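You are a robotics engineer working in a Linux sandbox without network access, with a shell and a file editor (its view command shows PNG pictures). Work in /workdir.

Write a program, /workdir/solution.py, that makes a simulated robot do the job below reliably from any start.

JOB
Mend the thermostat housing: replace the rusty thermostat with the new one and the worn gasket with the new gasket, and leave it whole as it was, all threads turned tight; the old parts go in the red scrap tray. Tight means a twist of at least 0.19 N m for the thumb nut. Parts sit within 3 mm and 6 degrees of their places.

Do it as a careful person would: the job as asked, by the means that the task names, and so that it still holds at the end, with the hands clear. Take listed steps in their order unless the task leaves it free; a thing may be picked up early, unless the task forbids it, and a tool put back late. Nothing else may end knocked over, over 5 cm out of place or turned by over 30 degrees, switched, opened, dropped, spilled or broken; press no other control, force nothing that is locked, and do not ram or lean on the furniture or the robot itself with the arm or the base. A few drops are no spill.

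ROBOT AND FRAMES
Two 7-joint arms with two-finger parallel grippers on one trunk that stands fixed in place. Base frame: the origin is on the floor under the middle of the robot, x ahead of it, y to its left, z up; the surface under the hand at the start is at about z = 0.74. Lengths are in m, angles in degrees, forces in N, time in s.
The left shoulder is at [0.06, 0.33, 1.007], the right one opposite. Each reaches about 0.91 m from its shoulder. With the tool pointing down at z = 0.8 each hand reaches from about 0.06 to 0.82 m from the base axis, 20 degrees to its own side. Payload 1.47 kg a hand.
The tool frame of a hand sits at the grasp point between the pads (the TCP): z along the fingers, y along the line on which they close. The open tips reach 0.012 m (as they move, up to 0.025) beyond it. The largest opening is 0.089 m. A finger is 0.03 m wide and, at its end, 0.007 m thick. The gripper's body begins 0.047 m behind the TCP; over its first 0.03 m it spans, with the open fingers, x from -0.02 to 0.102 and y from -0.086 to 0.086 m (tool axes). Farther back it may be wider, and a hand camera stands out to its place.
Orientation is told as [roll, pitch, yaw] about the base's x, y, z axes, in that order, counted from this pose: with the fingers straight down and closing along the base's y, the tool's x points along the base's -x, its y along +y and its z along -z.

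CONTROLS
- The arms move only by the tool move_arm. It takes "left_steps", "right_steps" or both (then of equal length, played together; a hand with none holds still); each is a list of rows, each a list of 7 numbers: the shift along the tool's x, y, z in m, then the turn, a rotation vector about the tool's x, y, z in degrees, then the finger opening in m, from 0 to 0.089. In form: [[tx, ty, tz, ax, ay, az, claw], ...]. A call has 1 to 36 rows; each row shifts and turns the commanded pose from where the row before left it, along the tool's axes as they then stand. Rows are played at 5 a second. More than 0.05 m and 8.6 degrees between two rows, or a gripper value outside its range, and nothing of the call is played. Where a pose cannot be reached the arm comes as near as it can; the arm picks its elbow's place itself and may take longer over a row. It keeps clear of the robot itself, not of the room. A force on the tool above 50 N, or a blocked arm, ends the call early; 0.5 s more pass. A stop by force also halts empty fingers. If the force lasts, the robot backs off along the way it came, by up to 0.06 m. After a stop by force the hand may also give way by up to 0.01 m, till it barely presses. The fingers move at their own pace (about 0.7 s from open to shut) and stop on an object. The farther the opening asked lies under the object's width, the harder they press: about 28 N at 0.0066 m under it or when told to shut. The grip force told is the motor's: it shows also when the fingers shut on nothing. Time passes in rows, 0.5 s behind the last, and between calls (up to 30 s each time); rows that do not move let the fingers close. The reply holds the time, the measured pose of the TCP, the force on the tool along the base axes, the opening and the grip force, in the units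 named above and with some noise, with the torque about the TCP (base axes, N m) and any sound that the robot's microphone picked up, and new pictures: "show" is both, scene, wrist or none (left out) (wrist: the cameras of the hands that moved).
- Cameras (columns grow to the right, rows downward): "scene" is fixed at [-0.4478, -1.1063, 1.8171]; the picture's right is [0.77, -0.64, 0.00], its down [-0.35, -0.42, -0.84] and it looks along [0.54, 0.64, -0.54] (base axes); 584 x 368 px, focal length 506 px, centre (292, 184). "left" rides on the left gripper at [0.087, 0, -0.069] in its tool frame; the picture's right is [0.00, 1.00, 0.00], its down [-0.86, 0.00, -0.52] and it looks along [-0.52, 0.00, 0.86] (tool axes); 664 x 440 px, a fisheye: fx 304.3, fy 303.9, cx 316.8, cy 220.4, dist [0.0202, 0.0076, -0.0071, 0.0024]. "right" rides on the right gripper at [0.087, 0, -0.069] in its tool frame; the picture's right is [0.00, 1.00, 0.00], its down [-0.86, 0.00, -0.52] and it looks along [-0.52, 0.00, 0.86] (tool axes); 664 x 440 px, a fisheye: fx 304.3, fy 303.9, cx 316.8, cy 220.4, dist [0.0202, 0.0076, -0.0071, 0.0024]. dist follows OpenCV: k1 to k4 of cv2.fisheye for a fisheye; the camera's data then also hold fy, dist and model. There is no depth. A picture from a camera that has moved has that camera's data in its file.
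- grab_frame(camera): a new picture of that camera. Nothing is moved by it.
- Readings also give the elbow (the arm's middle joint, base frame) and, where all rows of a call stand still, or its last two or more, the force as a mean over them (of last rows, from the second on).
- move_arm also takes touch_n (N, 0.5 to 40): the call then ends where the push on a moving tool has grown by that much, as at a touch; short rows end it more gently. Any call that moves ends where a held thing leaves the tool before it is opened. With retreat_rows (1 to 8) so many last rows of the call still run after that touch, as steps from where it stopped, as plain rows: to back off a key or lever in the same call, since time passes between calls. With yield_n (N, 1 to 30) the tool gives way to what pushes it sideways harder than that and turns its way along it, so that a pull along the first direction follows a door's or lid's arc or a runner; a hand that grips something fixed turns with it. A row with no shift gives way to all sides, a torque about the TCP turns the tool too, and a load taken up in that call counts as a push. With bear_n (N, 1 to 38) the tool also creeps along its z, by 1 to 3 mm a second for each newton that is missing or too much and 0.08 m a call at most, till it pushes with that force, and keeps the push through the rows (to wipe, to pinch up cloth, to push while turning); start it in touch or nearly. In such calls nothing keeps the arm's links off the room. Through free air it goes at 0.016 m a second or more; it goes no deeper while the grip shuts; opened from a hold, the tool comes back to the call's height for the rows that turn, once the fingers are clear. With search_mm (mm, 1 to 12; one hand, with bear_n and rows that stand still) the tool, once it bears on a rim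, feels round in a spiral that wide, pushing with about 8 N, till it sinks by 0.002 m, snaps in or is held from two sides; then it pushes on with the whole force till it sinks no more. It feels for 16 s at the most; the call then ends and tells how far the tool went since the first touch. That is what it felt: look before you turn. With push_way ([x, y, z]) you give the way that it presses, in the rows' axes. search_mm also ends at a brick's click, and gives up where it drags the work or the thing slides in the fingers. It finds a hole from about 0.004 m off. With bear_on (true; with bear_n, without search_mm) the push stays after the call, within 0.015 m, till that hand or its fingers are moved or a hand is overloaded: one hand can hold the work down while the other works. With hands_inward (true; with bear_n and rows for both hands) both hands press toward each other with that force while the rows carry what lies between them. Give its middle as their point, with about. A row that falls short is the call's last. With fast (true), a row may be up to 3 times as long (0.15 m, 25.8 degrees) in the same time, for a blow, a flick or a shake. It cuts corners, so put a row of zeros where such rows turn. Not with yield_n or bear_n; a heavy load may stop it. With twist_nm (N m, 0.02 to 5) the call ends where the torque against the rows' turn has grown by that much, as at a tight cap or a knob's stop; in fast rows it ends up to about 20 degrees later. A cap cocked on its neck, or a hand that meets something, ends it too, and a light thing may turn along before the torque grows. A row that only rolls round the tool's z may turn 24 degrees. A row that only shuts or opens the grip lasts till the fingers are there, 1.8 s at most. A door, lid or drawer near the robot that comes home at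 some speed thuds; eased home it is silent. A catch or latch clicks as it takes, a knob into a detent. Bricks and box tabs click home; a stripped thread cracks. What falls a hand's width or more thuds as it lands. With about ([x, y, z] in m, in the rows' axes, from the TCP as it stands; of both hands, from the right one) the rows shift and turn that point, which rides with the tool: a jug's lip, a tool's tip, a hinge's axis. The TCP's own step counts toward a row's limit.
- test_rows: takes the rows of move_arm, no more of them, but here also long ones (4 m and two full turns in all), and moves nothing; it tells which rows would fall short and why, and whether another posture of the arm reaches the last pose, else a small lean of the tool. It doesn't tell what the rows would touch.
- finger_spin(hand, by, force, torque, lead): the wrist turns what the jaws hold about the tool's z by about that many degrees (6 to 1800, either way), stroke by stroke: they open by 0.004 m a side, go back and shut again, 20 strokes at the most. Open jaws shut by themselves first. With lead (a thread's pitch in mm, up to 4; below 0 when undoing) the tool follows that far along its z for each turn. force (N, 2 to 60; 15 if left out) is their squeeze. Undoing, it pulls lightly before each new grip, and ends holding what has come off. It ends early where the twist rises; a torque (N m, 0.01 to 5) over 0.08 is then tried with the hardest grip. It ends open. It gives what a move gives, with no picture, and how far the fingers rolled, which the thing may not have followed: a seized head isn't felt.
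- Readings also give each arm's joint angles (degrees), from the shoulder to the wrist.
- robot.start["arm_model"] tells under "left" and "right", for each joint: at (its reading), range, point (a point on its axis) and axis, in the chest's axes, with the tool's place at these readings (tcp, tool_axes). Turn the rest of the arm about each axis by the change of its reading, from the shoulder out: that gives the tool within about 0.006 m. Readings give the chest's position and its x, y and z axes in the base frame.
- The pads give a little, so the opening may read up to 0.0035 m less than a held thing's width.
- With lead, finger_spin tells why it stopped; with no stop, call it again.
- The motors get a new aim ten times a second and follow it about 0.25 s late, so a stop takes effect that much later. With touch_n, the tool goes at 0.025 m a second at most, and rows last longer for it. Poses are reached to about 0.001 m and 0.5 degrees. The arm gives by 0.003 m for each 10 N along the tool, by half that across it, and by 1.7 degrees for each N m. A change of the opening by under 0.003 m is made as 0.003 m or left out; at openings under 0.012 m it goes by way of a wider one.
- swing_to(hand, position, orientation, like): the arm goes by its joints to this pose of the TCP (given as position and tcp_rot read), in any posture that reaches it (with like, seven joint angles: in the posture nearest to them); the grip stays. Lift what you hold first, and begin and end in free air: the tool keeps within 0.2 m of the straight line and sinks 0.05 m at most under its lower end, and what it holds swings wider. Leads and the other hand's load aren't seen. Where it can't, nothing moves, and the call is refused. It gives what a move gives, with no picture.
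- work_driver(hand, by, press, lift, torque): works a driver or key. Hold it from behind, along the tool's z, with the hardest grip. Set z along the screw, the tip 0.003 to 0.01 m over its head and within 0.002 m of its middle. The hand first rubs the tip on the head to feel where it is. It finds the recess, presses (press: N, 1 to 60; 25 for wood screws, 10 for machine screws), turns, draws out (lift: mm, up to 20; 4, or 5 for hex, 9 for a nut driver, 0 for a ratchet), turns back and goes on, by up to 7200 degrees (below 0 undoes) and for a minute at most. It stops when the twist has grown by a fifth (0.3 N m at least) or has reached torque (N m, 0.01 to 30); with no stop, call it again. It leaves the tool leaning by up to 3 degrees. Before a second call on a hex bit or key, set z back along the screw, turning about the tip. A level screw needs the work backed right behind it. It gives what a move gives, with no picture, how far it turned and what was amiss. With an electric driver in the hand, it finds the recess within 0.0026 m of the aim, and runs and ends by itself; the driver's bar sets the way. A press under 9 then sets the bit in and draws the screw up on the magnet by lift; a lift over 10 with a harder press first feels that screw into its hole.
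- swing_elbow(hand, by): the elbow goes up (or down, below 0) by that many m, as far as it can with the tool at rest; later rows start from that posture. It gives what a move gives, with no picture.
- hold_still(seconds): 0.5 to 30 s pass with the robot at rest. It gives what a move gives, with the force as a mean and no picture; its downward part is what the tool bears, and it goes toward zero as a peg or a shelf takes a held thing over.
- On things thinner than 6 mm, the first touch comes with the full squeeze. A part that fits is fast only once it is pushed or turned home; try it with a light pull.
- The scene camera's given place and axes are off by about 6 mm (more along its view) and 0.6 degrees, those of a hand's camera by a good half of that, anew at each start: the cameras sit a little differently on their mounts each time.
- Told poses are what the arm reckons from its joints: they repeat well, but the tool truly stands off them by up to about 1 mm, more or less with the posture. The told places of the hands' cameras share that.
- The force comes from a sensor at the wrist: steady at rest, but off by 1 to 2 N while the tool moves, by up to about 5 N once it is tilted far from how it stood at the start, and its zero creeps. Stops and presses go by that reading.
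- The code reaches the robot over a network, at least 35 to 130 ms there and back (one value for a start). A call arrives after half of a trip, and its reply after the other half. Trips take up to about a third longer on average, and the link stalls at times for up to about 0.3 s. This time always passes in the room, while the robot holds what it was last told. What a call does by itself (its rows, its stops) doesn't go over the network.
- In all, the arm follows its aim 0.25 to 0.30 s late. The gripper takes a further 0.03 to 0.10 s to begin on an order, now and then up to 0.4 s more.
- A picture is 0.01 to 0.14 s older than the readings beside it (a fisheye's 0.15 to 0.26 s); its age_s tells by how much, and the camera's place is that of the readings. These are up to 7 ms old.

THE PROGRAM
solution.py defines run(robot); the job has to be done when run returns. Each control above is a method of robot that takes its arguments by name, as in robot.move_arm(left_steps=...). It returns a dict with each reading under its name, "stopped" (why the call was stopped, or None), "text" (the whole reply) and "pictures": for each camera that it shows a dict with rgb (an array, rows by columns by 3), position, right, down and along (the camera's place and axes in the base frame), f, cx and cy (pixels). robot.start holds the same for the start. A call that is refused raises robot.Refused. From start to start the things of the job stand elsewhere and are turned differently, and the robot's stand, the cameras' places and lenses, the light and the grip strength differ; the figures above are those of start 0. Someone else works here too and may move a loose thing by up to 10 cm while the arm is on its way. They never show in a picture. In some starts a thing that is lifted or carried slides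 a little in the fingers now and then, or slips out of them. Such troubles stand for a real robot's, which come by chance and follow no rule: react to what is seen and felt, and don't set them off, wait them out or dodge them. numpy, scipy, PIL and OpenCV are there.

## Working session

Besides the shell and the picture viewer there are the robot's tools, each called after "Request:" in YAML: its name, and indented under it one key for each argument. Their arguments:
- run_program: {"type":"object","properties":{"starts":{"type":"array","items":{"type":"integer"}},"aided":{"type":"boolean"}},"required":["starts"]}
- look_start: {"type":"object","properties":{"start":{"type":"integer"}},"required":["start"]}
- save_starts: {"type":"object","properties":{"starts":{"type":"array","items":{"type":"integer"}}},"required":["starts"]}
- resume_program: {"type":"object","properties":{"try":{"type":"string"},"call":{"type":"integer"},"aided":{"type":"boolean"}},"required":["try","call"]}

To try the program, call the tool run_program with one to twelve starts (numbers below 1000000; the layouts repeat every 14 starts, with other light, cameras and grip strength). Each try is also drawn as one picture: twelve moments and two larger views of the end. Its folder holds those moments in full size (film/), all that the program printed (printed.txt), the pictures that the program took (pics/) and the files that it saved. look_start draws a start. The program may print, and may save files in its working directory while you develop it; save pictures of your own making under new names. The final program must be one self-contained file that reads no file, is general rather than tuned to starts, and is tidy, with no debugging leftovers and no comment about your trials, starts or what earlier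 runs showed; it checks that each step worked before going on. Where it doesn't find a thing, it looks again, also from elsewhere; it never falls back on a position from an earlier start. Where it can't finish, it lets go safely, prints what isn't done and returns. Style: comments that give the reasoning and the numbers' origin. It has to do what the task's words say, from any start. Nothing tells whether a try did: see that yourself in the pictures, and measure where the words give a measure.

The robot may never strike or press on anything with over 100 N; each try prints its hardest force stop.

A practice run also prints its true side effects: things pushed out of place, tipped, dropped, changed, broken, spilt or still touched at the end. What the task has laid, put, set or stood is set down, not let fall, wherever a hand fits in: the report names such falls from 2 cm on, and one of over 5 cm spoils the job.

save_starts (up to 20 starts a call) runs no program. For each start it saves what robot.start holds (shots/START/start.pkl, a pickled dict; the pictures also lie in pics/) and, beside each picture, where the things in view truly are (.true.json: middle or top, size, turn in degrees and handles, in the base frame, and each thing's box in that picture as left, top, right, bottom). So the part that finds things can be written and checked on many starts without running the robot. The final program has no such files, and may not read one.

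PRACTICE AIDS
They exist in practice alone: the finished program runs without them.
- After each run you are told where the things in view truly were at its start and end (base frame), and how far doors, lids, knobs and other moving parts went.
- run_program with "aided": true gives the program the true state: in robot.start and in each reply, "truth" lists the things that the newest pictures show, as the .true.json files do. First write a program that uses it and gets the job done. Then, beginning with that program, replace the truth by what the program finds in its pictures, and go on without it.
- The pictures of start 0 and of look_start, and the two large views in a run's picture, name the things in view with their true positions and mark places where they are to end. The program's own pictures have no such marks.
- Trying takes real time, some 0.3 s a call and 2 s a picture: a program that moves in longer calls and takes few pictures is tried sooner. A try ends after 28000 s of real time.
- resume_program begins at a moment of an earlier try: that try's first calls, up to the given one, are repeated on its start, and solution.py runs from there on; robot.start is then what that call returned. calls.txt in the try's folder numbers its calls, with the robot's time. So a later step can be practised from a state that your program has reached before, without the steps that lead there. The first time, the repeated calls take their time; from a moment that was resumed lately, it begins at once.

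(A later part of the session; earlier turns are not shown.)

```bash
cd /workdir/dev; cat src/50_job.py src/90_run.py; cat /tmp/t51b.txt
```

```text
# ---------------------------------------------------------------------------
# Handling parts
# ---------------------------------------------------------------------------

PITCH = 1.25 * MM  # of the M8 studs
TIGHT = 0.21  # the job's 0.19 N m, and twice the noise of the reading
# Where a part that missed is tried next, in mm from where it was seen to belong.
OFFSETS = [(0, 0), (0, 0), *ring(1.1, corners=4)]


class Mechanic(Mover):
    def study_housing(self):
        """Fix the housing's pose and this hand's camera together, from two opposite sides."""
        hand, bench = self.hand, self.bench
        views = self.look_round(bench.housing.frame[:3, 3] + Z * 0.06, 0.16)
        covers, spread = bench.others(bench.housing), spread_of(4, 0.5, 0.1, 1)
        rough = settle(HOUSING, bench.housing.frame, views, spread, covers)
        fit = refine(HOUSING, rough, views, spread, covers,
                     finger_views=[View(view.picture, view.mount, view.tool, None) for view in views])
        if fit.score < 0.8 * bench.housing.bar:
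            raise Mishap("the housing does not look as it should from near by")
        self.place_housing(fit.frame)
        hand.housing = fit.frame
        return views

    def place_housing(self, frame):
        """A better pose for the housing carries the parts in it along."""
        bench = self.bench
        for part in bench.parts:
            if bench.seated(part):
                part.frame = frame @ inverse(bench.housing.frame) @ part.frame
        bench.housing.frame = frame

    def take_over(self, hand):
        self.use(hand)
        if hand.housing is None:
            self.study_housing()
        self.place_housing(hand.housing)

    def find(self, thing):
        """Look for a thing where it was last, then from ever farther off; what is found gets a closer look."""
        bench = self.bench
        grid = [np.array([x, y, BENCH]) for x in (0.42, 0.66) for y in (-0.5, -0.25, 0, 0.25, 0.5)]
        grid += [bench.housing.middle()] if thing in bench.parts else []
        first = grid[2] if thing.last is None else np.array([*thing.last[:2], BENCH])
        for point in [first] + sorted(grid, key=lambda point: np.linalg.norm(point - first)):
            # Changing hands has to save 10 cm of reach.
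            reaches = [np.linalg.norm(point - hand.arm.shoulder) - 0.1 * (hand is self.hand) for hand in self.hands]
            self.use(self.hands[np.argmin(reaches)])
            if thing in bench.parts:
                fit = bench.fit_lost(thing, self.look_round(point, 0.22), point, 0.22)
                if fit.score > 0.7 * thing.bar:
                    middle = carry_points(fit.frame, thing.shape.middle)
                    views = self.look_round(middle, 0.08 + thing.shape.radius)
                    fit = bench.fit_lost(thing, views, middle, 0.04, [fit.frame])
            else:
                fit = bench.fit_upright(thing, self.look_round(point, OVERHEAD - BENCH), point, 0.4)
            thing.frame = fit.frame
            if fit.score >= thing.bar * (0.7 if thing in bench.parts and bench.seated(thing) else 0.85):
                return
            thing.frame = None
        raise Trouble(f"the {thing.name} is nowhere to be seen")

    def take_hold(self, part, way):
        """Shut the fingers on a part; gives its pose in the hand."""
        self.take_over(way.hand)
        hand, bench, grip = self.hand, self.bench, way.grip
        part.frame = way.source
        hand.set_opening(grip.opening)
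        tool = grip.poses(part, way.source)[0]
        self.head_for(grip.hover(tool), tool)
        # Nobody moves what sits in the housing, and little of it may be seen; the fingers will tell.
        (bench.track if bench.seated(part) else bench.confirm)(part, self.look())
        shift, angle = apart(part.frame, way.source)
        if shift > 0.015 or angle > 15:
            raise Mishap("it has been moved")
        tool, held = grip.poses(part, part.frame)
        hand.home_in(grip.hover(tool))
        hand.grip, down = grip, (tool - lifted(tool, 1))[:3, 3]
        touched = (hand.feel(down * (HOVER - 0.01), 5 * MM, 5) or hand.feel(down * 0.01, 2 * MM, 3)
                   or hand.slide(grip.porch))
        if touched and apart(hand.tool(), tool)[0] > 3 * MM:
            fault = "something is in the way of the fingers"
        else:
            hand.set_opening(max(grip.width - 0.01, SHUT))  # this far under its width, a part gets a firm squeeze
            if hand.gripping():
                return held
            fault = "the fingers missed it"
        self.failed.append(tool)
        part.lose()
        raise Mishap(fault)

    def pick(self, part, way):
        held, hand = self.take_hold(part, way), way.hand
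        if self.bench.on_stud(part):
            self.unscrew(part)
        hand.part, hand.held = part, held
        part.frame = hand.tool() @ hand.held
        hand.slide(-way.grip.porch)
        if hand.feel(Z * rise(part, part.frame), 4 * MM, 15):
            raise Mishap("it is caught on something")

    def see_hold(self, view):
        """See how the part sits in the fingers now, if that can be made out.

        It can slide and swing in the plane of the pads."""
        hand = self.hand
        pads = hand.tool() @ pose(Z * 0.017)
        spread = np.array([2 * MM, 0.5 * MM, 2 * MM, 1, 4, 0 if isinstance(hand.part, Nut) else 1]) + 1e-9
        seen = self.bench.track(hand.part, view, spread, pads) or self.bench.track(hand.part, view, 4 * spread, pads)
        hand.held = inverse(hand.tool()) @ hand.part.frame
        return seen

    def check_hold(self, view):
        if not self.see_hold(view):
            raise Mishap("it sits badly in the fingers")

    def tool_for(self, frame, height):
        return shifted(frame, Z * height) @ inverse(self.hand.held)

    def let_go(self):
        hand = self.hand
        grip, hand.part, hand.grip = hand.grip, None, None
        hand.set_opening(grip.opening)
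        hand.slide(-grip.porch)
        hand.feel((lifted(hand.aim, HOVER) - hand.aim)[:3, 3], 5 * MM, 8)

    def set_down(self, part, goal, base=None):
        """Stand the held part at goal, on the bench or in a base that may have been moved meanwhile."""
        hand, bench = self.hand, self.bench
        for _ in range(3):
            self.head_for(self.tool_for(goal, HOVER), hand.grip.poses(part, goal)[0])
            view = self.look()
            seen = self.see_hold(view)
            if not base:
                break
            before = base.frame
            bench.confirm(base, view)
            base.frame = min(base.alike(base.frame), key=lambda frame: apart(frame, before)[1])
            goal = base.frame @ inverse(before) @ goal
            if apart(base.frame, before)[0] < 0.01:
                break
        hand.go(self.tool_for(goal, HOVER))
        if not hand.feel(-Z * (HOVER - 0.008), 5 * MM, 5):
            hand.feel(-Z * 0.014, 1.5 * MM, 2.5)
        if seen and part.frame[2, 3] - goal[2, 3] > 0.01:
            hand.feel(Z * 0.04, 5 * MM, 15)
            bench.bare[tuple(bench.cell_of(goal[:3, 3]))] = 0
            raise Mishap("something lies where it was to go")
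        self.let_go()
        part.frame = pose((*part.frame[:2, 3], goal[2, 3]), goal[:3, :3])
        if fallen(goal):
            part.lose()  # it may roll or tip over
        else:
            bench.confirm(part, self.look())

    def line_up(self, part, goal, offset):
        """Hold the part just over its way in, judging part and housing by the same picture."""
        hand, bench = self.hand, self.bench
        seat = inverse(bench.housing.frame) @ goal
        view = self.look()
        self.check_hold(view)
        housing = bench.best_fit(bench.housing, [hand.housing], [view], spread_of(0.3, 0.1, 0, 0.1)).frame
        goal = shifted(housing @ seat, np.array([*offset, 0]) * MM)
        hand.home_in(self.tool_for(goal, part.mouth + 4 * MM))
        return goal

    def approach(self, part, goal):
        """Bring the held part over the studs, then straight down to just over its way in.

        It gives the seat as this arm reckons it, turned like goal."""
        goal = min(part.alike(self.bench.seat_of(part)), key=lambda seat: apart(seat, goal)[1])
        self.travel(self.tool_for(goal, rise(part, goal)))
        self.check_hold(self.look())
        self.hand.go(self.tool_for(goal, rise(part, goal)))
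        self.hand.feel((self.tool_for(goal, part.mouth + 5 * MM) - self.hand.aim)[:3, 3], 4 * MM, 4)
        return goal

    def insert(self, part, goal):
        hand = self.hand
        goal = self.approach(part, goal)
        for tries, offset in enumerate(OFFSETS):
            self.line_up(part, goal, offset)
            hand.feel(-Z * (part.mouth + 8 * MM), 1.2 * MM, 3)
            # A part that hangs askew touches early though it is in. After two misses
            # it is let go even so, and the picture tells.
            if part.frame[2, 3] - goal[2, 3] < (1.8 if tries < 2 else 4) * MM:
                self.let_go()
                part.frame = goal
                self.bench.confirm(part, self.look(), spread_of(2, 0.3, 0, 2))
                return
            hand.go(shifted(hand.aim, Z * (goal[2, 3] + part.mouth + 5 * MM - part.frame[2, 3])))
        raise Mishap("it does not go in")

    # -- the thumb nuts --

    def over_stud(self, nut):
        """The pose for turning a nut, with the gripper's body high enough to pass over the spout.

        Upright, the finger links would all but brush the spout's end, so the hand leans 2 degrees away."""
        head = carry_points(self.bench.seat_of(nut), Z * 27 * MM)
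        to_spout = unit((carry_points(self.bench.housing.frame, X * 0.035) - head) * (1, 1, 0))
        axes = self.hand.aim[:3, :3]
        return backed(pose(head, turn(swing_between(axes[:, 2], 0.035 * to_spout - Z)) @ axes), 22 * MM)

    def regrip(self, nut, way, opening):
        """Open, wind the wrist back for a whole stroke and take the nut again."""
        hand = self.hand
        hand.set_opening(hand.grip.opening)
        lift = 5 * MM
        hand.play(hand.rows_to(backed(self.over_stud(nut), lift)) + roll_rows(-way * hand.roll_room(-way))
                  + [(0, 0, lift, 0, 0, 0)])
        hand.set_opening(opening)
        if not hand.gripping():
            nut.lose()
            raise Mishap("it is not on its stud")

    def holds_on(self):
        """Pull at the nut: a thread stops the hand, a free nut comes along."""
        return self.hand.feel(Z * 10 * MM, MM, 7)

    def unscrew(self, nut):
        hand = self.hand
        # The thread is some 7 turns long, and a stroke nearly one.
        for strokes in range(14):
            self.regrip(nut, -1, hand.grip.width - 0.01 if strokes else SHUT)
            hand.play(roll_rows(-hand.roll_room(-1), PITCH))
            if not self.holds_on():
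                return
        raise Trouble(f"the {nut.name} does not come off")

    def screw_on(self, nut, goal):
        hand = self.hand
        # It arrives with the wrist wound back, so that the first stroke is a long one.
        goal = min(nut.alike(goal), key=lambda frame: abs(hand.arm.roll_room(
            hand.arm.posture(self.tool_for(frame, rise(nut, frame))), -1) - 15))
        goal = self.approach(nut, goal)
        for offset in OFFSETS:
            aim = self.line_up(nut, goal, offset)
            hand.feel(-Z * 10 * MM, MM, 3)
            tool = shifted(hand.aim, -Z * 1.5 * MM)  # the arm's give makes that a push of some 5 N
            # 29 rows of 8 degrees, about the stud even if the nut sits a little askew in the fingers.
            step = inverse(tool) @ nudged(tool, np.array([0, 0, -PITCH * 8 / 360, 0, 0, -8]), pose(aim[:3, 3]))
            stroke = [(*step[:3, 3], *turn_vector(step[:3, :3]))] * 29
            hand.play(hand.rows_to(tool) + stroke + [(0, 0, -1.5 * MM, 0, 0, 0)])
            if self.holds_on():
                hand.part = None
                return self.run_down(nut)
            hand.play(roll_rows(-8 * len(stroke)))
            hand.go(self.tool_for(goal, nut.mouth + 5 * MM))
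        raise Mishap("its thread does not catch")

    def run_down(self, nut):
        """Spin a nut down with a light grip. Where it stops, a hard grip shows if that is its seat."""
        hand = self.hand
        for strokes in range(1, 15):
            self.regrip(nut, 1, hand.grip.width - 3 * MM)
            if hand.play(roll_rows(hand.roll_room(1), PITCH), twist_nm=0.16) and self.tighten(nut) > 0.16:
                # The 8 mm of thread take 6 to 7 strokes.
                if strokes < 5:
                    raise Mishap("it binds before it is down")
                nut.frame = self.bench.seat_of(nut)
                return self.let_go()
        raise Mishap("it does not come down")

    def tighten(self, nut):
        """Turn a nut on with the hardest grip; gives the most twist that it bore, in N m.

        It aims at 0.3 N m; weak pads slip over the knurl before that. The twist is read at rest
        between short turns: after a stop by twist the lagging wrist would come back and undo the nut."""
        hand, most = self.hand, 0
        hand.set_opening(hand.grip.opening)
        zero = hand.read("torque")[2]  # the sensor's zero creeps
        self.regrip(nut, 1, SHUT)
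        for _ in range(32):
            hand.play(roll_rows(2))
            most = max(most, hand.read("torque")[2] - zero)
            if most > 0.3:
                break
        return most


# ---------------------------------------------------------------------------
# The job
# ---------------------------------------------------------------------------

class Job(Mechanic):
    def persist(self, name, attempt):
        """Make attempts until one tells that all is done."""
        self.failed = []
        for _ in range(14):
            try:
                if attempt():
                    return
            except Mishap as mishap:
                print(f"{name}: {mishap}; trying again")
                self.free_hand()
        raise Trouble(f"all tries with the {name} failed")

    def free_hand(self):
        """After a mishap: set down what is held, or else draw the open fingers back."""
        hand = self.hand
        for _ in range(3):
            part = hand.part
            if part:
                goals = (self.easiest(hand, hand.grip, part, frames)
                         for frames in self.bench_places(part, part.attitude(), part.middle()))
                goal = next((goal for goal in goals if goal is not None), None)
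                with suppress(Mishap):
                    if goal is not None:
                        self.set_down(part, goal)
        if hand.part:
            # With no good place in reach, it goes down on whatever is under it.
            with suppress(Mishap):
                hand.feel(Z * (BENCH - hand.part.underside(hand.part.frame)), 4 * MM, 4)
                hand.part.lose()
        if hand.grip:
            self.let_go()

    def survey(self):
        """Find the things of the job, the big ones first, as they hide or mimic the small ones."""
        bench, views = self.bench, []
        for hand in self.hands:
            align_camera(hand.view(None))
            views.append(hand.view(WIDE))
        for thing in (bench.leaflet, bench.housing):
            bench.search(thing, views)
        if bench.housing.frame is not None:
            bench.assemble(bench.housing.frame)
        for thing in (bench.tray, bench.new_gasket, bench.new_thermostat):
            bench.search(thing, views)
        for view in views:
            bench.note(view)
        self.hand = self.hands[1]
        self.persist("housing", self.inspect_housing)

    def inspect_housing(self):
        bench = self.bench
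        self.use(self.hands[0])
        for thing in (bench.leaflet, bench.housing):
            if thing.frame is None:
                self.find(thing)
        bench.assemble(bench.housing.frame)
        try:
            views = self.study_housing()
        except Mishap:
            bench.housing.lose()
            raise
        # The housing is the same both ways round; the outlet has to go back with its spout as it is.
        seats = [frame @ bench.outlet.seat for frame in bench.housing.alike(bench.housing.frame)]
        seat = bench.best_fit(bench.outlet, seats, views, spread_of(1, 0, 0, 0.5)).frame
        self.hand.housing = min(bench.housing.alike(bench.housing.frame), key=lambda frame: apart(frame, seat)[1])
        bench.assemble(self.hand.housing)
        return True

    def bench_places(self, part, attitude=np.eye(4), near=None, most=60):
        """Bare places, by default in front of the housing, where both hands reach best; each nut on its side."""
        if near is None:
            housing = self.bench.housing.middle()
            near = housing - X * 0.14 + 2.3 * (self.bench.seat_of(part)[:3, 3] - housing)
        return ([spun(yaw, spot) @ attitude for yaw in range(0, 360, 15)]
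                for spot in islice(self.bench.spots(part, near), most))

    def bring(self, part, places, put, done, square=False):
        """Take a part to one of places() and put it there, until done(part).

        Where no hand can do it in one go, the part is set down on the way and taken anew.
        If the usual grips do not get at it, it is first pinched out of its corner."""
        def direct(frame):
            return self.plan(part, frame, part.grips_at(frame, square), places())

        def detour():
            spots = list(self.bench_places(part, part.attitude()))
            good = ([frame for frame in frames if direct(frame)] for frames in spots)
            return (self.plan(part, part.frame, part.grips_at(part.frame, False), good)
                    or self.plan(part, part.frame, part.pinches(), chain(islice(good, 6), spots[:12])))

        def attempt():
            for thing in (part, self.bench.tray):
                if thing.frame is None:
                    self.find(thing)
            # What has merely fallen into its place is put there properly, if a hand gets at it.
            by_luck, part.slipped = part.slipped, False
            if done(part) and not (by_luck and direct(part.frame)):
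                return True
            if square and fallen(part.frame):
                return self.stand_up(part)
            way = direct(part.frame)
            stop = way or detour()
            if not stop:
                return self.make_room(part)
            self.pick(part, stop)
            return put(part, way.goal) if way else self.set_down(part, stop.goal)

        self.persist(part.name, attempt)

    def make_room(self, part):
        """No grip gets at a part: move the nearest loose one away from it, and start afresh."""
        bench, place = self.bench, part.frame
        self.failed = []
        loose = [other for other in bench.parts if other is not part and other.frame is not None
                 and apart(other.frame, place)[0] < 0.14 and not bench.seated(other) and not bench.in_tray(other)]
        for other in sorted(loose, key=lambda other: apart(other.frame, place)[0]):
            way = self.plan(other, other.frame, other.grips_at(other.frame, False), (
                frames for frames in self.bench_places(other, other.attitude()) if apart(frames[0], place)[0] > 0.16))
            if way:
                self.pick(other, way)
                return self.set_down(other, way.goal)
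        part.lose()
        raise Mishap("it seems to be out of reach")

    def stand_up(self, part):
        """The hand can turn a fallen part by some 90 degrees at a time."""
        def places():
            return (frames for tilt in part.stages if tilt < tilt_of(part.frame) - 20
                    for frames in self.bench_places(part, part.resting(tilt, part.hinge_side(part.frame)), most=5))

        self.bring(part, places, self.set_down, lambda part: not fallen(part.frame))

    def lay_aside(self, part):
        self.bring(part, partial(self.bench_places, part), self.set_down, self.bench.laid_aside, square=True)

    def scrap(self, part):
        bench = self.bench

        def places():
            # The gasket goes to one end of the tray, which leaves the other to the thermostat.
            xs, ys, stride = ((-28, 28), (-7, 0, 7), 90) if isinstance(part, Gasket) else ((-70, 70), (-30, 0, 30), 30)
            frames = [bench.tray.frame @ spun(yaw, np.array([x, y, 4]) * MM) @ part.attitude()
                      for x in xs for y in ys for yaw in range(0, 360, stride)]
            return [[frame for frame in frames if clearance(part.shape, frame, bench.others(part)) > 5 * MM]]

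        self.bring(part, places, partial(self.set_down, base=bench.tray), bench.in_tray)

    def install(self, part):
        bench = self.bench
        self.bring(part, lambda: [part.alike(bench.seat_of(part))],
                   self.screw_on if isinstance(part, Nut) else self.insert, bench.seated, square=True)

    def check_nut(self, nut):
        """Try a nut again: the gasket settles under the second one."""
        def attempt():
            self.install(nut)
            way = self.plan(nut, nut.frame, nut.grips_at(nut.frame, True), [nut.alike(nut.frame)])
            if not way:
                raise Trouble(f"the {nut.name} is out of reach")
            self.take_hold(nut, way)
            twist = self.tighten(nut)
            self.let_go()
            return twist > TIGHT

        self.persist(nut.name, attempt)

    def steps(self):
        bench = self.bench
        return ([("find the things of the job", self.survey)]
                + [(words.format(part.name), partial(action, part)) for words, action, parts in (
                    ("take off the {}", self.lay_aside, (*bench.nuts, bench.outlet)),
                    ("scrap the {}", self.scrap, (bench.old_gasket, bench.old_thermostat)),
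                    ("fit the {}", self.install, (bench.new_thermostat, bench.new_gasket, bench.outlet, *bench.nuts)),
                    ("make sure that the {} is tight", self.check_nut, bench.nuts)) for part in parts])

    def mend(self):
        steps = self.steps()
        try:
            while steps:
                steps[0][1]()
                steps.pop(0)
            print("The housing is mended.")
        except Trouble as trouble:
            print(f"Stopped, because {trouble}. Not done: {'; '.join(words for words, _ in steps)}.")
        with suppress(Trouble):
            self.free_hand()
            self.park()


def run(robot):
    Job(robot).mend()
177
031_start0/068l      left thumb nut    1 z 752 tilt  80 s1.25 err   0 tilt  78  3s | s1.26 err   0 tilt  78 14s
031_start0/206l      worn gasket       0 z 810 tilt   0 s1.17 err   1 tilt   0  7s | s1.17 err   1 tilt   0 23s
031_start0/210l      worn gasket       1 z 810 tilt   0 s1.16 err   1 tilt   0  3s | s1.15 err   1 tilt   0 19s
031_start0/249l      worn gasket       0 z 750 tilt   5 s1.33 err   1 tilt   5  6s | s1.35 err   1 tilt   5 21s
031_start0/253l      worn gasket       1 z 750 tilt   5 s1.33 err   1 tilt   5  5s | s1.36 err   1 tilt   5 21s
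031_start0/265l      worn gasket       0 z 750 tilt   5 s1.36 err   1 tilt   5  6s | s1.36 err   1 tilt   6 23s
031_start0/269l      worn gasket       1 z 750 tilt   5 s1.34 err   1 tilt   5  5s | s1.34 err   1 tilt   4 22s
031_start0/281l      worn gasket       0 z 750 tilt   5 s1.39 err   1 tilt   5  6s | s1.38 err   1 tilt   5 23s
031_start0/285l      worn gasket       1 z 750 tilt   5 s1.32 err   0 tilt   4  6s | s1.33 err   0 tilt   4 23s
031_start0/297l      worn gasket       0 z 750 tilt   5 s1.36 err   1 tilt   4  6s | s1.37 err   1 tilt   4 22s
031_start0/301l      worn gasket       1 z 750 tilt   5 s1.32 err   1 tilt   5  5s | s1.31 err   1 tilt   5 22s
031_start0/313l      worn gasket       0 z 750 tilt   5 s1.34 err   1 tilt   5  6s | s1.37 err   1 tilt   5 21s
031_start0/317l      worn gasket       1 z 750 tilt   5 s1.34 err   0 tilt   5  5s | s1.32 err   0 tilt   5 21s
031_start0/329l      worn gasket       0 z 750 tilt   5 s1.38 err   1 tilt   6  6s | s1.38 err   1 tilt   6 21s
031_start0/333l      worn gasket       1 z 750 tilt   5 s1.34 err   0 tilt   5  5s | s1.33 err   0 tilt   5 19s
031_start10/179l     rusty thermostat  0 z 798 tilt   0 s1.17 err   2 tilt   2 11s | s1.18 err   2 tilt   2 33s
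031_start10/183l     rusty thermostat  1 z 798 tilt   0 s1.11 err   1 tilt   0  4s | s1.11 err   1 tilt   0 22s
031_start10/245r     new thermostat    0 z 763 tilt   0 s1.45 err   0 tilt   0  9s | s1.45 err   0 tilt   0 24s
031_start10/249r     new thermostat    1 z 763 tilt   0 s1.47 err   0 tilt   0  6s | s1.47 err   0 tilt   0 21s
031_start11/095l     left thumb nut    0 z 756 tilt 180 s1.28 err   1 tilt 178  6s | s1.28 err   1 tilt 178 16s
031_start11/224l     water outlet      0 z 781 tilt  91 s1.01 err   1 tilt  92  9s | s1.01 err   1 tilt  92 25s
031_start11/228l     water outlet      1 z 781 tilt  91 s1.05 err   1 tilt  92  5s | s1.06 err   1 tilt  92 21s
031_start12/328l     rusty thermostat  0 z 798 tilt   0 s1.09 err   3 tilt   2 11s | s1.08 err   3 tilt   2 26s
```

```bash
cd /workdir/dev; cat src/45_moves.py src/35_parts.py; nproc; ps aux | grep t51 | head
```

```text
# ---------------------------------------------------------------------------
# Getting about: which hand, which grip, which way
# ---------------------------------------------------------------------------

OVERHEAD = 1.08  # at this height of the TCP the hand clears the leaflet, the tallest thing

Way = namedtuple("Way", "hand grip source goal")


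def rise(part, frame):
    """How far a part goes straight up from a pose: off the housing, till it is 2 cm over the 86 mm studs."""
    height = part.underside(frame) - BENCH
    return HOVER if height < 0.02 else max(0.106 - height, 0.02)


class Mover:
    """Moves one hand at a time, while the other waits at its side."""

    def __init__(self, robot):
        self.robot, self.bench = robot, Bench()
        readings = dict(robot.start)
        self.hands = [Hand(robot, name, readings) for name in ("left", "right")]
        self.hand = self.hands[0]
        self.failed = []  # poses of the tool at which the present part could not be taken or left

    def gap_at(self, tool, opening, floor, part=None, held=None):
        """The least gap of the gripper, with a part it holds, to the known things, the wall and a level floor."""
        bodies = [(gripper(opening), tool)] + ([] if held is None else [(part.shape, tool @ held)])
        points = np.vstack([carry_points(frame, shape.points) for shape, frame in bodies])
        return min(points[:, 2].min() - floor, self.bench.wall - points[:, 1].max(),
                   *(clearance(shape, frame, self.bench.others(part)) for shape, frame in bodies))

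    def strain(self, hand, tools, before):
        """How awkward a short path is for an arm that comes from the joint angles `before`.

        It is inf if the path is out of reach or needs the wrist rewound on the way."""
        postures = [hand.arm.posture(tool) for tool in tools]
        if any(joints is None for joints in postures) or np.ptp(postures, axis=0).max() > 40:
            return np.inf
        joints = np.array(postures)
        return (max(np.abs(joints[:, 6]).max() - 145, 0) / 15 + max(60 - joints[:, 3].min(), 0) / 10
                + np.abs(joints[0] - before).max() / 200)

    def effort(self, hand, grip, part, frame, before):
        """The cost of taking or leaving a part at a pose; inf if that cannot be done."""
        if (frame @ grip.rolled)[2, 2] > -0.15:  # the hand has to come from above
            return np.inf
        tool = grip.poses(part, frame)[0]
        if any(np.all(np.less(apart(tool, other), (0.01, 18))) for other in self.failed):
            return np.inf
        body = carry_points(tool, BODY.wire)
        if body[:, 2].min() < BENCH + 8 * MM or self.bench.clutter_under(body) > 0.1:
            return np.inf
        porch, fingers = backed(tool, grip.porch), gripper(grip.opening)
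        path = [tool, porch, lifted(porch, HOVER / 3), lifted(porch, HOVER * 2 / 3)]
        # A pinch comes from any side, so the part itself may be in its way.
        if grip.porch and any(clearance(fingers, spot, [(part.shape, frame)]) < MM for spot in path):
            return np.inf
        cost = self.strain(hand, [tool, grip.hover(tool), shifted(porch, Z * rise(part, frame))], before)
        if cost == np.inf or any(self.gap_at(spot, grip.opening, BENCH, part) < MM for spot in path):
            return np.inf
        tips = carry_points(tool, np.vstack(finger_boxes(grip.opening)[::4]))
        return cost + 3 * self.bench.clutter_under(tips) + 5 * abs(tool[2, 1])  # best with the pads level

    def easiest(self, hand, grip, part, frames, source=None):
        before = hand.read("joint angles") if source is None else hand.arm.posture(grip.poses(part, source)[0])
        costs = [self.effort(hand, grip, part, frame, before) for frame in frames]
        return frames[np.argmin(costs)] if min(costs, default=np.inf) < np.inf else None

    def plan(self, part, frame, grips, places):
        """A hand and one of grips that take a part from frame to the first of places that they can.

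        Each place is a list of poses that serve equally well."""
        hands = sorted(self.hands, key=lambda hand: hand is not self.hand)
        starts = ((hand, grip, self.easiest(hand, grip, part, part.alike(frame))) for grip in grips for hand in hands)
        starts = list(islice((start for start in starts if start[2] is not None), 80))
        for goals in places if starts else []:
            for hand, grip, source in starts:
                goal = self.easiest(hand, grip, part, goals, source)
                if goal is not None:
                    return Way(hand, grip, source, goal)
        return None

    def raised(self, tool, height):
        """A pose at that height over tool, drawn in toward the shoulder as far as the reach asks."""
        inward = unit((self.hand.arm.shoulder - tool[:3, 3]) * (1, 1, 0))
        poses = [shifted(tool, Z * max(height - tool[2, 3], 0) + inward * by) for by in np.arange(0, 0.2, 0.02)]
        return next((above for above in poses if self.hand.arm.posture(above) is not None), tool)

    def headroom(self, tool):
        """The gap that the hand, with what it holds, would have to everything at this pose."""
        hand = self.hand
        if hand.part:
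            return self.gap_at(tool, hand.grip.opening, BENCH + CLUTTER, hand.part, hand.held)
        return self.gap_at(tool, hand.opening, BENCH + CLUTTER)

    def passable(self, postures):
        """Whether swings through these postures keep 1 cm from all things, or nearly as much as the two ends do."""
        def gap(joints):
            return self.headroom(self.hand.arm.chain(joints)[0])

        least = max(min(0.012, gap(postures[0]), gap(postures[-1])) - 2 * MM, 2 * MM)
        return all(gap(a + (b - a) * share) > least for a, b in zip(postures, postures[1:])
                   for share in np.linspace(0, 1, int(np.abs(b - a).max() / 2.5) + 3)[1:])

    def get_clear(self):
        """Rise straight up until the hand is free to swing."""
        hand = self.hand
        lift = next((by for by in np.arange(0, 0.12, 0.005) if self.headroom(shifted(hand.aim, Z * by)) > 8 * MM), 0)
        if lift and hand.feel(Z * lift, 5 * MM, 15):
            raise Mishap("the hand is caught on something")

    def travel(self, goal):
        """Swing to a pose by the lowest clear route: what slips then has not far to fall."""
        hand = self.hand
        self.get_clear()
        routes = [[goal]]
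        for height in np.arange(min(hand.aim[2, 3], goal[2, 3]) + 0.03, OVERHEAD + 0.06, 0.03):
            first, last = self.raised(hand.aim, height), self.raised(goal, height)
            routes += [[last, goal], [first, goal], [first, last, goal]]
        for route in routes:
            postures = [hand.arm.posture(tool, spare=0) for tool in route]
            if all(joints is not None for joints in postures) and self.passable([hand.read("joint angles")] + postures):
                for tool, joints in zip(route, postures):
                    hand.swing(tool, joints)
                return
        raise Mishap("there is no clear way for the hand")

    def head_for(self, above, tool):
        """Travel to a pose above the tool's next one. If that fails, the next plan chooses another."""
        try:
            self.travel(above)
        except Mishap:
            self.failed.append(tool)
            raise

    def park(self):
        side = self.hand.arm.side
        self.travel(tool_down((0.30, 0.46 * side, OVERHEAD), 90 * side))

    def use(self, hand):
        if hand is not self.hand:
            self.park()
            self.hand = hand

    def look(self):
        view = self.hand.look()
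        self.bench.note(view)
        return view

    def viewpoint(self, hand, point, distance, sides):
        """A pose with the fingers pointing at a point, leaning outward no more than the reach asks.

        sides are the yaws to choose from; at 0 the camera is toward the shoulder."""
        out = unit((point - hand.arm.shoulder) * (1, 1, 0))
        heading = np.degrees(np.arctan2(out[1], out[0]))
        for lean in (0, 12, 24, 36, 48):
            for side in sides:
                axes = turn(np.cross(out, Z) * lean) @ turn(Z * (heading + side)) @ DOWN
                tool = backed(pose(point, axes), distance)
                if hand.arm.posture(tool) is not None and self.gap_at(tool, WIDE, BENCH + CLUTTER) > 0.015:
                    return tool
        return None

    def look_round(self, point, distance):
        """Pictures of a point from two opposite sides, from farther off if there is no room."""
        self.hand.set_opening(WIDE)
        views = []
        for side in (1, -1):
            tools = (self.viewpoint(self.hand, point, distance + more, side * np.array([90, 60, 120, 30]))
                     for more in (0, 0.05, 0.1))
            tool = next((tool for tool in tools if tool is not None), None)
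            if tool is not None:
                self.travel(tool)
                views.append(self.look())
        return views


# ---------------------------------------------------------------------------
# The things of the job
# ---------------------------------------------------------------------------

HOVER = 0.055  # the hand looks from this far off; a carried part then clears the clutter


class Grip:
    """A way to hold a part: the pads press at a point of it, `depth` beyond the TCP (all in mm).

    Leaning (about the closing line) and rolling (across it) make the arm reach farther.
    A rolled part swings flat against the pads as it is lifted. Only a square grip
    is used to fit a part into the housing."""

    porch = 0.0  # the last stretch of the fingers' way in, which is along their length
    give = 8 * MM  # how much higher the pads may sit and still hold

    def __init__(self, point, yaw, depth, width, opening, lean=0, roll=0, aside=0):
        self.width, self.opening, self.square = width * MM, opening * MM, lean == roll == 0
        flat = turn(Z * yaw) @ DOWN @ turn(Y * lean)
        self.flat, self.rolled = (pose((point - axes @ (aside, 0, depth)) * MM, axes)
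                                  for axes in (flat, flat @ turn(X * roll)))

    def poses(self, part, frame):
        """The tool's pose to take a part at frame, and the part's pose in the hand after that.

        The lowest corner of a finger stays 1.8 mm over what the part rests on."""
        corners = carry_points(frame @ self.rolled, np.vstack(finger_boxes(self.opening)))
        lift = Z * np.clip(max(part.underside(frame), BENCH) + 1.8 * MM - corners[:, 2].min(), 0, self.give)
        return shifted(frame @ self.rolled, lift), inverse(shifted(frame @ self.flat, lift)) @ frame

    def hover(self, tool):
        return lifted(backed(tool, self.porch), HOVER)


class Pinch(Grip):
    """A random grip on a handle: from any side, with any spot of the pads' first centimetre."""

    porch, give = 0.03, MM

    def __init__(self, point, line, width):
        self.width, self.opening, self.square = width * MM, (width + 10) * MM, False
        axes = turn(swing_between(Y, line)) @ turn(Y * RANDOM.uniform(0, 360)) @ turn(Z * RANDOM.choice((0, 180)))
        spot = (RANDOM.uniform(-9, 9), 0, finger_tip(self.opening) / MM - RANDOM.uniform(5, 11))
        self.flat = self.rolled = pose((point - axes @ spot) * MM, axes)


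class Thing:
    """Something to be found on the bench.

    Turns about z in steps of `period` degrees leave it as it was. A search tries
    yaws in steps of `stride` and accepts a fit that scores at least `bar`."""

    beyond = 0.15  # it is looked for from this x on

    def __init__(self, name, shape, colour, period, stride, spread, bar, body=None):
        self.name, self.shape, self.colour, self.spread, self.bar = name, shape, colour, spread, bar
        self.body = body or shape
        self.turns = [spun(yaw) for yaw in range(0, 360, period)]
        self.rests = [spun(yaw) for yaw in range(0, period, stride)]
        self.frame = None  # its pose, as long as that is known
        self.last = None  # the place where it was known to be before

    def lose(self):
        self.frame, self.last = None, self.frame[:3, 3]

    def middle(self):
        return carry_points(self.frame, self.shape.middle)

    def underside(self, frame):
        return carry_points(frame, self.shape.points)[:, 2].min()

    def alike(self, frame):
        return [frame @ spin for spin in self.turns]


def fallen(frame):
    """Up to 30 degrees a part only leans on something; let go, it would stand again."""
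    return tilt_of(frame) > 30


class Part(Thing):
    """A thing that the hands move.

    seat    its pose in the housing's frame
    mouth   how far over the seat it first needs to be on the mark
    grips   ways to hold it while it stands, the best first
    waist   where to hold it when it has fallen: point, depth, width and opening as in Grip
    facets  the waist can be gripped at yaws of this many degrees apart
    lying   how it comes to rest when it falls, as (tilt, low side)
    stages  the tilts at which it can be let go on its way back to standing
    handles all else that the pads can press on, as (point, closing line, width)"""

    facets = 1
    slipped = False

    def resting(self, tilt, side):
        """Its pose when it rests at the origin with that tilt."""
        axes = turn(Y * tilt) @ turn(-Z * side)
        return pose((*-(axes @ self.shape.middle)[:2], -(self.shape.points @ axes[2]).min()), axes)

    def attitude(self):
        """Its pose when it rests at the origin, tilted about as it is now."""
        tilt = min([0] + [tilt for tilt, _ in self.lying], key=lambda tilt: abs(tilt - tilt_of(self.frame)))
        return self.resting(tilt, low_side(self.frame)) if tilt else np.eye(4)

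    def fallen_rests(self):
        return [spun(yaw) @ self.resting(*way) for way in self.lying for yaw in range(0, 360, 20)]

    def hinge_side(self, frame):
        return self.facets * round(low_side(frame) / self.facets)

    def grips_at(self, frame, square):
        """A fallen part is gripped on a level line, about which it can be turned up.

        The hand best leans 30 degrees toward its top, which leaves room for that turn."""
        if not fallen(frame):
            return [grip for grip in self.grips if grip.square or not square]
        point, *sizes = self.waist
        return [Grip(point, self.hinge_side(frame) + 90 + 90 * side, *sizes, side * (tilt_of(frame) - lean))
                for lean in (30, 20, 40, 10, 50, 0, -15, -30) for side in (-1, 1) if not square]

    def pinches(self):
        """Some 3000 ways to get at it where it lies awkwardly, those from straight above first."""
        grips = [Pinch(*handle) for handle in self.handles for _ in range(3000 // len(self.handles) // len(self.turns))]
        return sorted(grips, key=lambda grip: min((frame @ grip.flat)[2, 2] for frame in self.alike(self.frame)))


class Nut(Part):
    mouth = 8 * MM
    grips = [Grip((0, 0, 27), 0, 16, 25.7, 34, lean) for lean in (0, 20, -20)]
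    waist, lying, stages = ((0, 0, 25.6), 18, 25.7, 40), [(80, 0), (180, 0)], (0, 80, 120)
    handles = [((0, 0, 25.6), Y, 25.7), ((0, 0, 0), Y, 18), ((0, 0, 15), Z, 30.5)]  # its head, its sleeve, its ends

    def __init__(self, side):
        super().__init__(f"{'left' if side > 0 else 'right'} thumb nut", NUT, "black", 15, 15,
                         spread_of(2, 0.3, 0, 0), 0.58)
        self.seat = pose(np.array([0, side * STUD, 78]) * MM)


class Outlet(Part):
    seat, mouth = pose(Z * 68 * MM), 18 * MM
    grips = [Grip((3, 0, 50), yaw, 15, 33.9, 52, lean) for lean in (0, 20, -20) for yaw in (0, 180)]
    # The pipe's bend leaves only its flanks to the pads.
    waist, facets = ((3, 0, 50), 15, 33.9, 52), 180
    lying, stages = [(87, 23), (87, -23), (117, 160), (117, -160)], (0, 20, 35)
    # Its neck, the ears of its flange, and two places all round its spout.
    handles = [((3, 0, 50), Y, 33.9)] + [((0, y, 4.6), Z, 8.2) for y in (-56, 56)]
    handles += [(point, turn(Y * 47) @ turn(Z * yaw) @ X, 34)
                for point in ((17, 0, 67), (26, 0, 75)) for yaw in range(0, 180, 30)]

    def __init__(self):
        super().__init__("water outlet", OUTLET, "grey", 360, 10, spread_of(4, 0.3, 0, 5), 0.48)


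class Gasket(Part):
    seat, mouth = pose(Z * 64 * MM), 22 * MM
    # It is held by a tab, best with the camera over the ring, which the fingers would else hide.
    # Leaning fingers take the tab with their lower corner, which would otherwise meet the bench.
    grips = [Grip((-51.5, 0, 6), yaw, 20, 17.8, 30, lean, roll, -9 * np.sign(lean))
             for roll in (0, 10, -10) for lean in (0, 12, -12, 24, -24, 36, -36) for yaw in (180, 0) if yaw or lean]
    # Far off, with its tabs to the sides, a tab is taken the thin way, over the 3.6 mm thick ring.
    grips += [Grip((-51.4, 0, 5.2 + abs(lean) / 15), yaw, 25, 8.4, 22, lean, 0, -11 * np.sign(lean))
              for lean in (24, -24, 36, -36, 48, -48) for yaw in (90, 270)]
    waist, facets = ((-51.5, 0, 6), 20, 17.8, 30), 360
    lying, stages = [(180, 0)], (0, 55, 70)
    # A tab at its top, at its foot and the thin way, and an ear by its faces.
    handles = [((-51.5, 0, 11), Y, 17.8), ((-51.5, 0, 1), Y, 17.8), ((-51.4, 0, 12), X, 8.4), ((0, 60, 1.8), Z, 3.6)]

    def __init__(self, name, colour):
        super().__init__(name, gasket_shape(colour), colour, 180, 10, spread_of(5, 6, 8, 6), 0.5)
        # It often lies with one side on something else.
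        self.rests = [shifted(rest, Z * 6 * MM) for rest in self.rests]


class Thermostat(Part):
    seat, mouth = pose(Z * 34.5 * MM), 4 * MM
    # It is held by its bridge, with the lower corners of the fingers just over the dome.
    grips = [Grip((0, 0, max(35, 33.5 + abs(lean) / 4)), 90, 25, 11.9, 30, lean)
             for lean in (0, 10, -10, 20, -20, 30, -30, 40, -40, 50, -50, 58, -58)]
    # Far off, it is taken by the rim of its disc, which lets the hand lean any way.
    grips += [Grip((0, 0, 27.8), yaw, 12, 53.8, 70, lean)
              for lean in (35, -35, 48, -48, 58, -58) for yaw in range(0, 180, 20)]
    waist, stages = ((0, 0, 27.8), 12, 53.8, 70), (0, 59, 129)
    lying = [(tilt, side) for tilt in (59, 129) for side in (0, 45, 90, 135)] + [(180, 0)]
    # Its bridge, and all round its body and the rim of its disc.
    handles = [((0, 0, 43), X, 11.9)] + [((0, 0, z), turn(Z * yaw) @ X, width)
                                         for z, width in ((6, 29.5), (27.8, 53.8)) for yaw in range(0, 180, 30)]

    def __init__(self, name, metal, dome):
        super().__init__(name, thermostat_shape(metal, dome), dome, 180, 30, spread_of(3, 0.3, 0, 20), 0.55)
2
agent    13529  0.0  0.0   7696  3296 ?        S    00:20   0:00 timeout 3000 python3 t51.py 1 2
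agent    13648  0.0  0.0   4320  2660 ?        S    00:31   0:00 grep t51
```

```bash
cd /workdir/dev; kill -- -$(cat /tmp/bash_jobs.1000/88749e8a1abe/pid) 2>/dev/null; pkill -f t51.py; cat ed.py; cat mkres.py; cat mk.sh; cat build.sh; cat devtail.py; cat e4.py; grep -n "def clearance" -A12 src/10_shapes.py; grep -n "def gap" -A14 src/10_shapes.py
```

```text
def sub(f,a,b):
    s=open('/workdir/dev/src/'+f).read(); assert s.count(a)==1,(f,a,s.count(a)); open('/workdir/dev/src/'+f,'w').write(s.replace(a,b))
"""mkres.py RUN_startN CALL script.py : solution.py = library + tracer + the job's state at that call + script(job)"""
import os,subprocess
subprocess.run('/workdir/dev/build.sh',cwd='/workdir/dev',shell=True)
from dv import *
import base64,zlib
run,call,script=sys.argv[1],int(sys.argv[2]),sys.argv[3]
st=int(run.split('start')[1]); chain=[(run,call)]
while os.path.exists(f'/workdir/runs/{chain[0][0]}/parent'): 
    p=open(f'/workdir/runs/{chain[0][0]}/parent').read().split(); chain.insert(0,(p[0],int(p[1])))
s=pickle.load(open(f'/workdir/shots/{st}/start.pkl','rb'))
b=Bench(); mounts={}; housing={'left':None,'right':None}; vs=calibrated_start(st)
for v in vs: mounts[v.h]=v.mount.change
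views=[lj(n) for r,c in chain for n in names(r+'/[0-9]*') if int(n.split('/')[1][:-1])<=c]
for t in b.things: t.frame=views[0].frames.get(t.name)
for v in vs: b.note(v)
for v in views:
    for t in b.things: t.frame=v.frames.get(t.name)
    b.note(v); mounts[v.h]=v.mount.change; housing[v.h]=v.frames['housing']
nxt=[n for n in names(run+'/[0-9]*') if int(n.split('/')[1][:-1])>call]
frames=lj(nxt[0]).frames if nxt and len(sys.argv)>4 else v.frames
start={k:x for k,x in s.items() if k not in('pictures','text','truth')}; start['pictures']={h:{'position':list(s['pictures'][h]['position'])} for h in('left','right')}
state=dict(start=start,mounts=mounts,housing=housing,frames=frames,bare=(b.bare*255).astype(np.uint8),hand=v.h,call=call)
blob=base64.b64encode(zlib.compress(pickle.dumps(state))).decode()
tail='''
import base64,zlib
STATE=pickle.loads(zlib.decompress(base64.b64decode(%r)))
def _run(robot):
    now=robot.start; robot.start=STATE['start']; robot.n=STATE['call']; job=Job(robot); b=job.bench; b.bare=STATE['bare']/255
    for t in b.things: t.frame=STATE['frames'].get(t.name)
    for h in job.hands:
        h.readings.update(now); h.mount.change=STATE['mounts'][h.name]; h.housing=STATE['housing'][h.name]; h.aim=h.tool(); h.opening=round(float(h.read('width')),3)
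        if h.name==STATE['hand']: job.hand=h
    open('parent','w').write(%r)
    script(job,b)
'''%(blob,f'{run} {call}')
open('/workdir/solution.py','w').write(open('/workdir/dev/lib.py').read()+open('/workdir/dev/devtail.py').read()+tail+open(script).read())
#!/bin/bash
cd /workdir/dev; ./build.sh; cat lib.py devtail.py $1 > ../solution.py; cd ..; python3 -c "import solution"
#!/bin/bash
cd /workdir/dev; cat src/[0-9]*.py > lib.py


# ===== development only =====
import pickle,time,traceback
np.set_printoptions(suppress=True,precision=2,linewidth=220)
_LOG=[None]
def log(*a):
    if _LOG[0] is None: _LOG[0]=open('log.txt','w',buffering=1)
    print(*a,file=_LOG[0])
class Spy:
    def __init__(s,robot):
        s.r=robot; s.start=robot.start; s.Refused=robot.Refused; s.rd=dict(robot.start); s.n=0; s.T={}; s.truth=robot.start.get('truth') or []; s.job=None
    def __getattr__(s,name):
        f=getattr(s.r,name)
        def g(**kw):
            try: rep=f(**kw)
            except s.Refused as e: log('REFUSED',name,e,{k:np.round(v,2) for k,v in kw.items() if k in('position','orientation','like')}); raise
            s.n+=1; s.rd.update(rep)
            if rep.get('truth') is not None: s.truth=rep['truth']
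            h=kw.get('hand') or ('left' if 'left_steps' in kw else 'right' if 'right_steps' in kw else s.job.hand.name)
            rows=np.array(kw.get(h+'_steps',np.zeros((0,7))))
            o=' '.join(f'{k}={v}' for k,v in kw.items() if not k.endswith('steps') and k not in('hand','position','orientation','like'))
            d='%dr d%s a%s' %(len(rows),(rows[:,:3].sum(0)*1e3).round(1),rows[:,3:6].sum(0).round(1)) if len(rows) else name
            log('  %3d %6.1f %s %s %s -> %s rot%s w%.1f F%s%s T%.2f J7 %.0f %s'%(s.n,rep['t'],h[0],d,o,(np.array(rep[h+'_position'])*1e3).round(1),np.array(rep[h+'_tcp_rot']),rep[h+'_width']*1e3,np.array(rep[h+'_force']),
                ' m%.1f'%rep[h+'_mean force'][2] if h+'_mean force' in rep else '',rep[h+'_torque'][2],rep[h+'_joint angles'][6],('STOP '+rep['stopped'][:90]) if rep['stopped'] else ''))
            for l in rep['text'].split('\n'):
                if any(w in l.lower() for w in('sound','heard','thud','click','crack','short','could not')): log('      TEXT',l[:200])
            for c,pic in (rep.get('pictures') or {}).items():
                if c!='scene' and kw.get('show'):
                    hd=s.job.hand
                    pickle.dump({'pic':pic,'truth':rep.get('truth'),'rd':{k:v for k,v in s.rd.items() if k not in('pictures','arm_model','truth')},'mount':(hd.mount.place,hd.mount.change),
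                                 'frames':{t.name:t.frame for t in s.job.bench.things},'held':(hd.part.name,hd.held) if hd.part else None},open(f'{s.n:03d}{c[0]}.pkl','wb'))
            return rep
        return g
def describe(thing,frame):
    if frame is None: return 'None'
    c=carry_points(frame,thing.shape.middle); N={'housing':'worn gasket','leaflet':'thermostat leaflet','scrap tray':'red scrap tray'}.get(thing.name,'thumb nut' if 'nut' in thing.name else thing.name)
    ts=[t for t in SPY.truth if t['name']==N and 'centre' in t]; t=min(ts,key=lambda t:np.linalg.norm(c-t['centre']),default=None)
    return '%s yaw %.1f tilt %.1f'%((c*1e3).round(1),np.degrees(np.arctan2(frame[1,0],frame[0,0])),angle_between(frame[:3,2],Z))+(' | truth-est %s yaw %.0f tilt %.0f'%(((t['centre']-c)*1e3).round(1),t['yaw']+90,t['tilt']) if t else '')
def trace(cls,name,after=None):
    f=getattr(cls,name)
    def g(self,*a,**k):
        if not after: log(name.upper(),*[x.name for x in a if isinstance(x,Thing)],*[(x.hand.name,next((i for i,g in enumerate(a[0].grips) if g is x.grip),'pinch %.0f'%(x.grip.width*1e3) if x.grip.porch else 'waist'),'tool tilt %.0f'%angle_between((x.source@x.grip.rolled)[:3,2],-Z),'goal',(x.goal[:3,3]*1e3).round(),'tilt %.0f'%tilt_of(x.goal)) for x in a if isinstance(x,Way)])
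        try: r=f(self,*a,**k)
        except Trouble as e:
            if not hasattr(e,'told'): e.told=1; log('!!!',type(e).__name__,name,e)
            raise
        if after: after(self,r,*a,**k)
        return r
    setattr(cls,name,g)
trace(Bench,'best_fit',lambda s,r,thing,*a,**k:log('      fit %s s%.2f'%(thing.name,r.score),describe(thing,r.frame)))
trace(Mechanic,'study_housing',lambda s,r:log('      study',s.hand.name,s.hand.mount.change*[1e3,1e3,1e3,1,1,1],describe(s.bench.housing,s.hand.housing)))
trace(Mechanic,'see_hold',lambda s,r,v:log('      held',(s.hand.held[:3,3]*1e3).round(1),turn_vector(s.hand.held[:3,:3]@s.hand.grip.flat[:3,:3]).round(1),'nominal',(inverse(s.hand.grip.flat)[:3,3]*1e3).round(1)))
for _n in('pick','set_down','insert','screw_on','unscrew','run_down','tighten','find','check_nut','free_hand','line_up','park','stand_up'): trace(Job,_n)
_Job=Job
def Job(robot):
    job=_Job(robot); robot.job=job; return job
_run=run
def run(robot):
    global SPY
    SPY=Spy(robot); t0=time.time()
    try: _run(SPY)
    except Exception: print(traceback.format_exc()[-1500:]); log(traceback.format_exc())
    log('END real %.0f cpu %.0f'%(time.time()-t0,time.process_time()))

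# fault injection for practice: let the held part go at a random moment of the carry
TIMER=[None]; COUNT=[0]; RNG=[None]
_pick=Job.__globals__['_Job'].pick
def pick(s,part,way):
    if RNG[0] is None: RNG[0]=np.random.default_rng(int(abs(s.hands[0].arm.home[0,3])*1e7)+SALT)
    r=RNG[0]; high=part.underside(part.frame)>BENCH+0.02; TIMER[0]=None
    if COUNT[0]<MOST and r.uniform()<(P_HIGH if high else P_LOW): TIMER[0]=r.uniform(1.0,4.0) if high else r.uniform(1.5,5.5)
    return _pick(s,part,way)
_Job.pick=pick
_call=Hand.call
def call(h,control,**o):
    if h.part and TIMER[0] is not None:
        key=h.name+'_steps'
        if control=='swing_to':
            goal=pose(o['position'],Rotation.from_euler('xyz',o['orientation'],degrees=True).as_matrix()@DOWN)
            rows=[[float(x) for x in (*r,h.opening)] for r in h.rows_to(goal)][:36]
        else: rows=[list(r) for r in o[key]]
        k=int(max(TIMER[0],0)/0.2); TIMER[0]-=0.2*len(rows)+0.3
        if o.get('show'): TIMER[0]=None
        elif k<len(rows):
            TIMER[0]=None; COUNT[0]+=1; rows=rows[:k+2]
            for r in rows[k:]: r[6]=min(h.grip.width+0.008,WIDE)
            log('INJECT',h.part.name); print('(injected)',h.part.name)
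            h.robot.move_arm(**{key:rows+[[0,0,0,0,0,0,rows[-1][6]]]*2})
            return _call(h,'move_arm',**{key:[[0,0,0,0,0,0,h.opening]]})
    return _call(h,control,**o)
Hand.call=call
SALT,MOST,P_HIGH,P_LOW=3,3,0.35,0.25
137:def clearance(shape, frame, others):
138-    """The least gap to others, a list of (shape, frame). Where convex pieces meet, an edge of one enters the other."""
139-    gaps = [0.03]
140-    for other, where in others:
141-        into = inverse(where) @ frame
142-        if np.linalg.norm(carry_points(into, shape.middle) - other.middle) < shape.radius + other.radius + 0.03:
143-            gaps += [other.gap(carry_points(into, shape.wire)), shape.gap(carry_points(inverse(into), other.wire))]
144-    return min(gaps)
44:    def gap(self, points):
45-        """How far points lie outside (never overrated); below 0 inside."""
46-        return (points @ self.planes[:, :3].T + self.planes[:, 3]).max(1)
47-
48-    def hides(self, points, eye):
49-        """Which of the points this piece covers as seen from eye."""
50-        ray = eye - points
51-        near = np.linalg.norm(np.cross(unit(ray), self.middle - points), axis=1) < self.radius
52-        start, ray = points[near], ray[near]
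53-        # 0.1 mm of slack keeps a point on the surface from hiding itself.
54-        depth = start @ self.planes[:, :3].T + self.planes[:, 3] + 0.1 * MM
55-        rate = ray @ self.planes[:, :3].T
56-        reach = -depth / np.where(np.abs(rate) < 1e-12, 1e-12, rate)
57-        enter = np.where(rate <= -1e-12, reach, 0).max(1, initial=0)
58-        leave = np.where(rate > -1e-12, reach, 1).min(1, initial=1)
--
115:    def gap(self, points):
116-        """How near the nearest of the points comes; more than 3 cm is told as 3 cm."""
117-        near = points[np.linalg.norm(points - self.middle, axis=1) < self.radius + 0.03]
118-        return min(piece.gap(near).min(initial=0.03) for piece in self.pieces)
119-
120-    def hides(self, points, eye):
121-        return np.any([piece.hides(points, eye) for piece in self.pieces], axis=0)
122-
123-    def seen_from(self, eye):
124-        point, along, one, two = (self.rows[:, k:k + 3] for k in (0, 3, 6, 9))
125-        sight = eye - point
126-        facing = [(normal * sight).sum(1) > 0 for normal in (one, two)]
127-        rim = facing[0] != facing[1]
128-        # Faces that meet at over 30 degrees make a crease; the rest are facets of a curve.
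129-        shown = rim | (facing[0] & facing[1] & ((one * two).sum(1) < 0.87) & self.creases)
```

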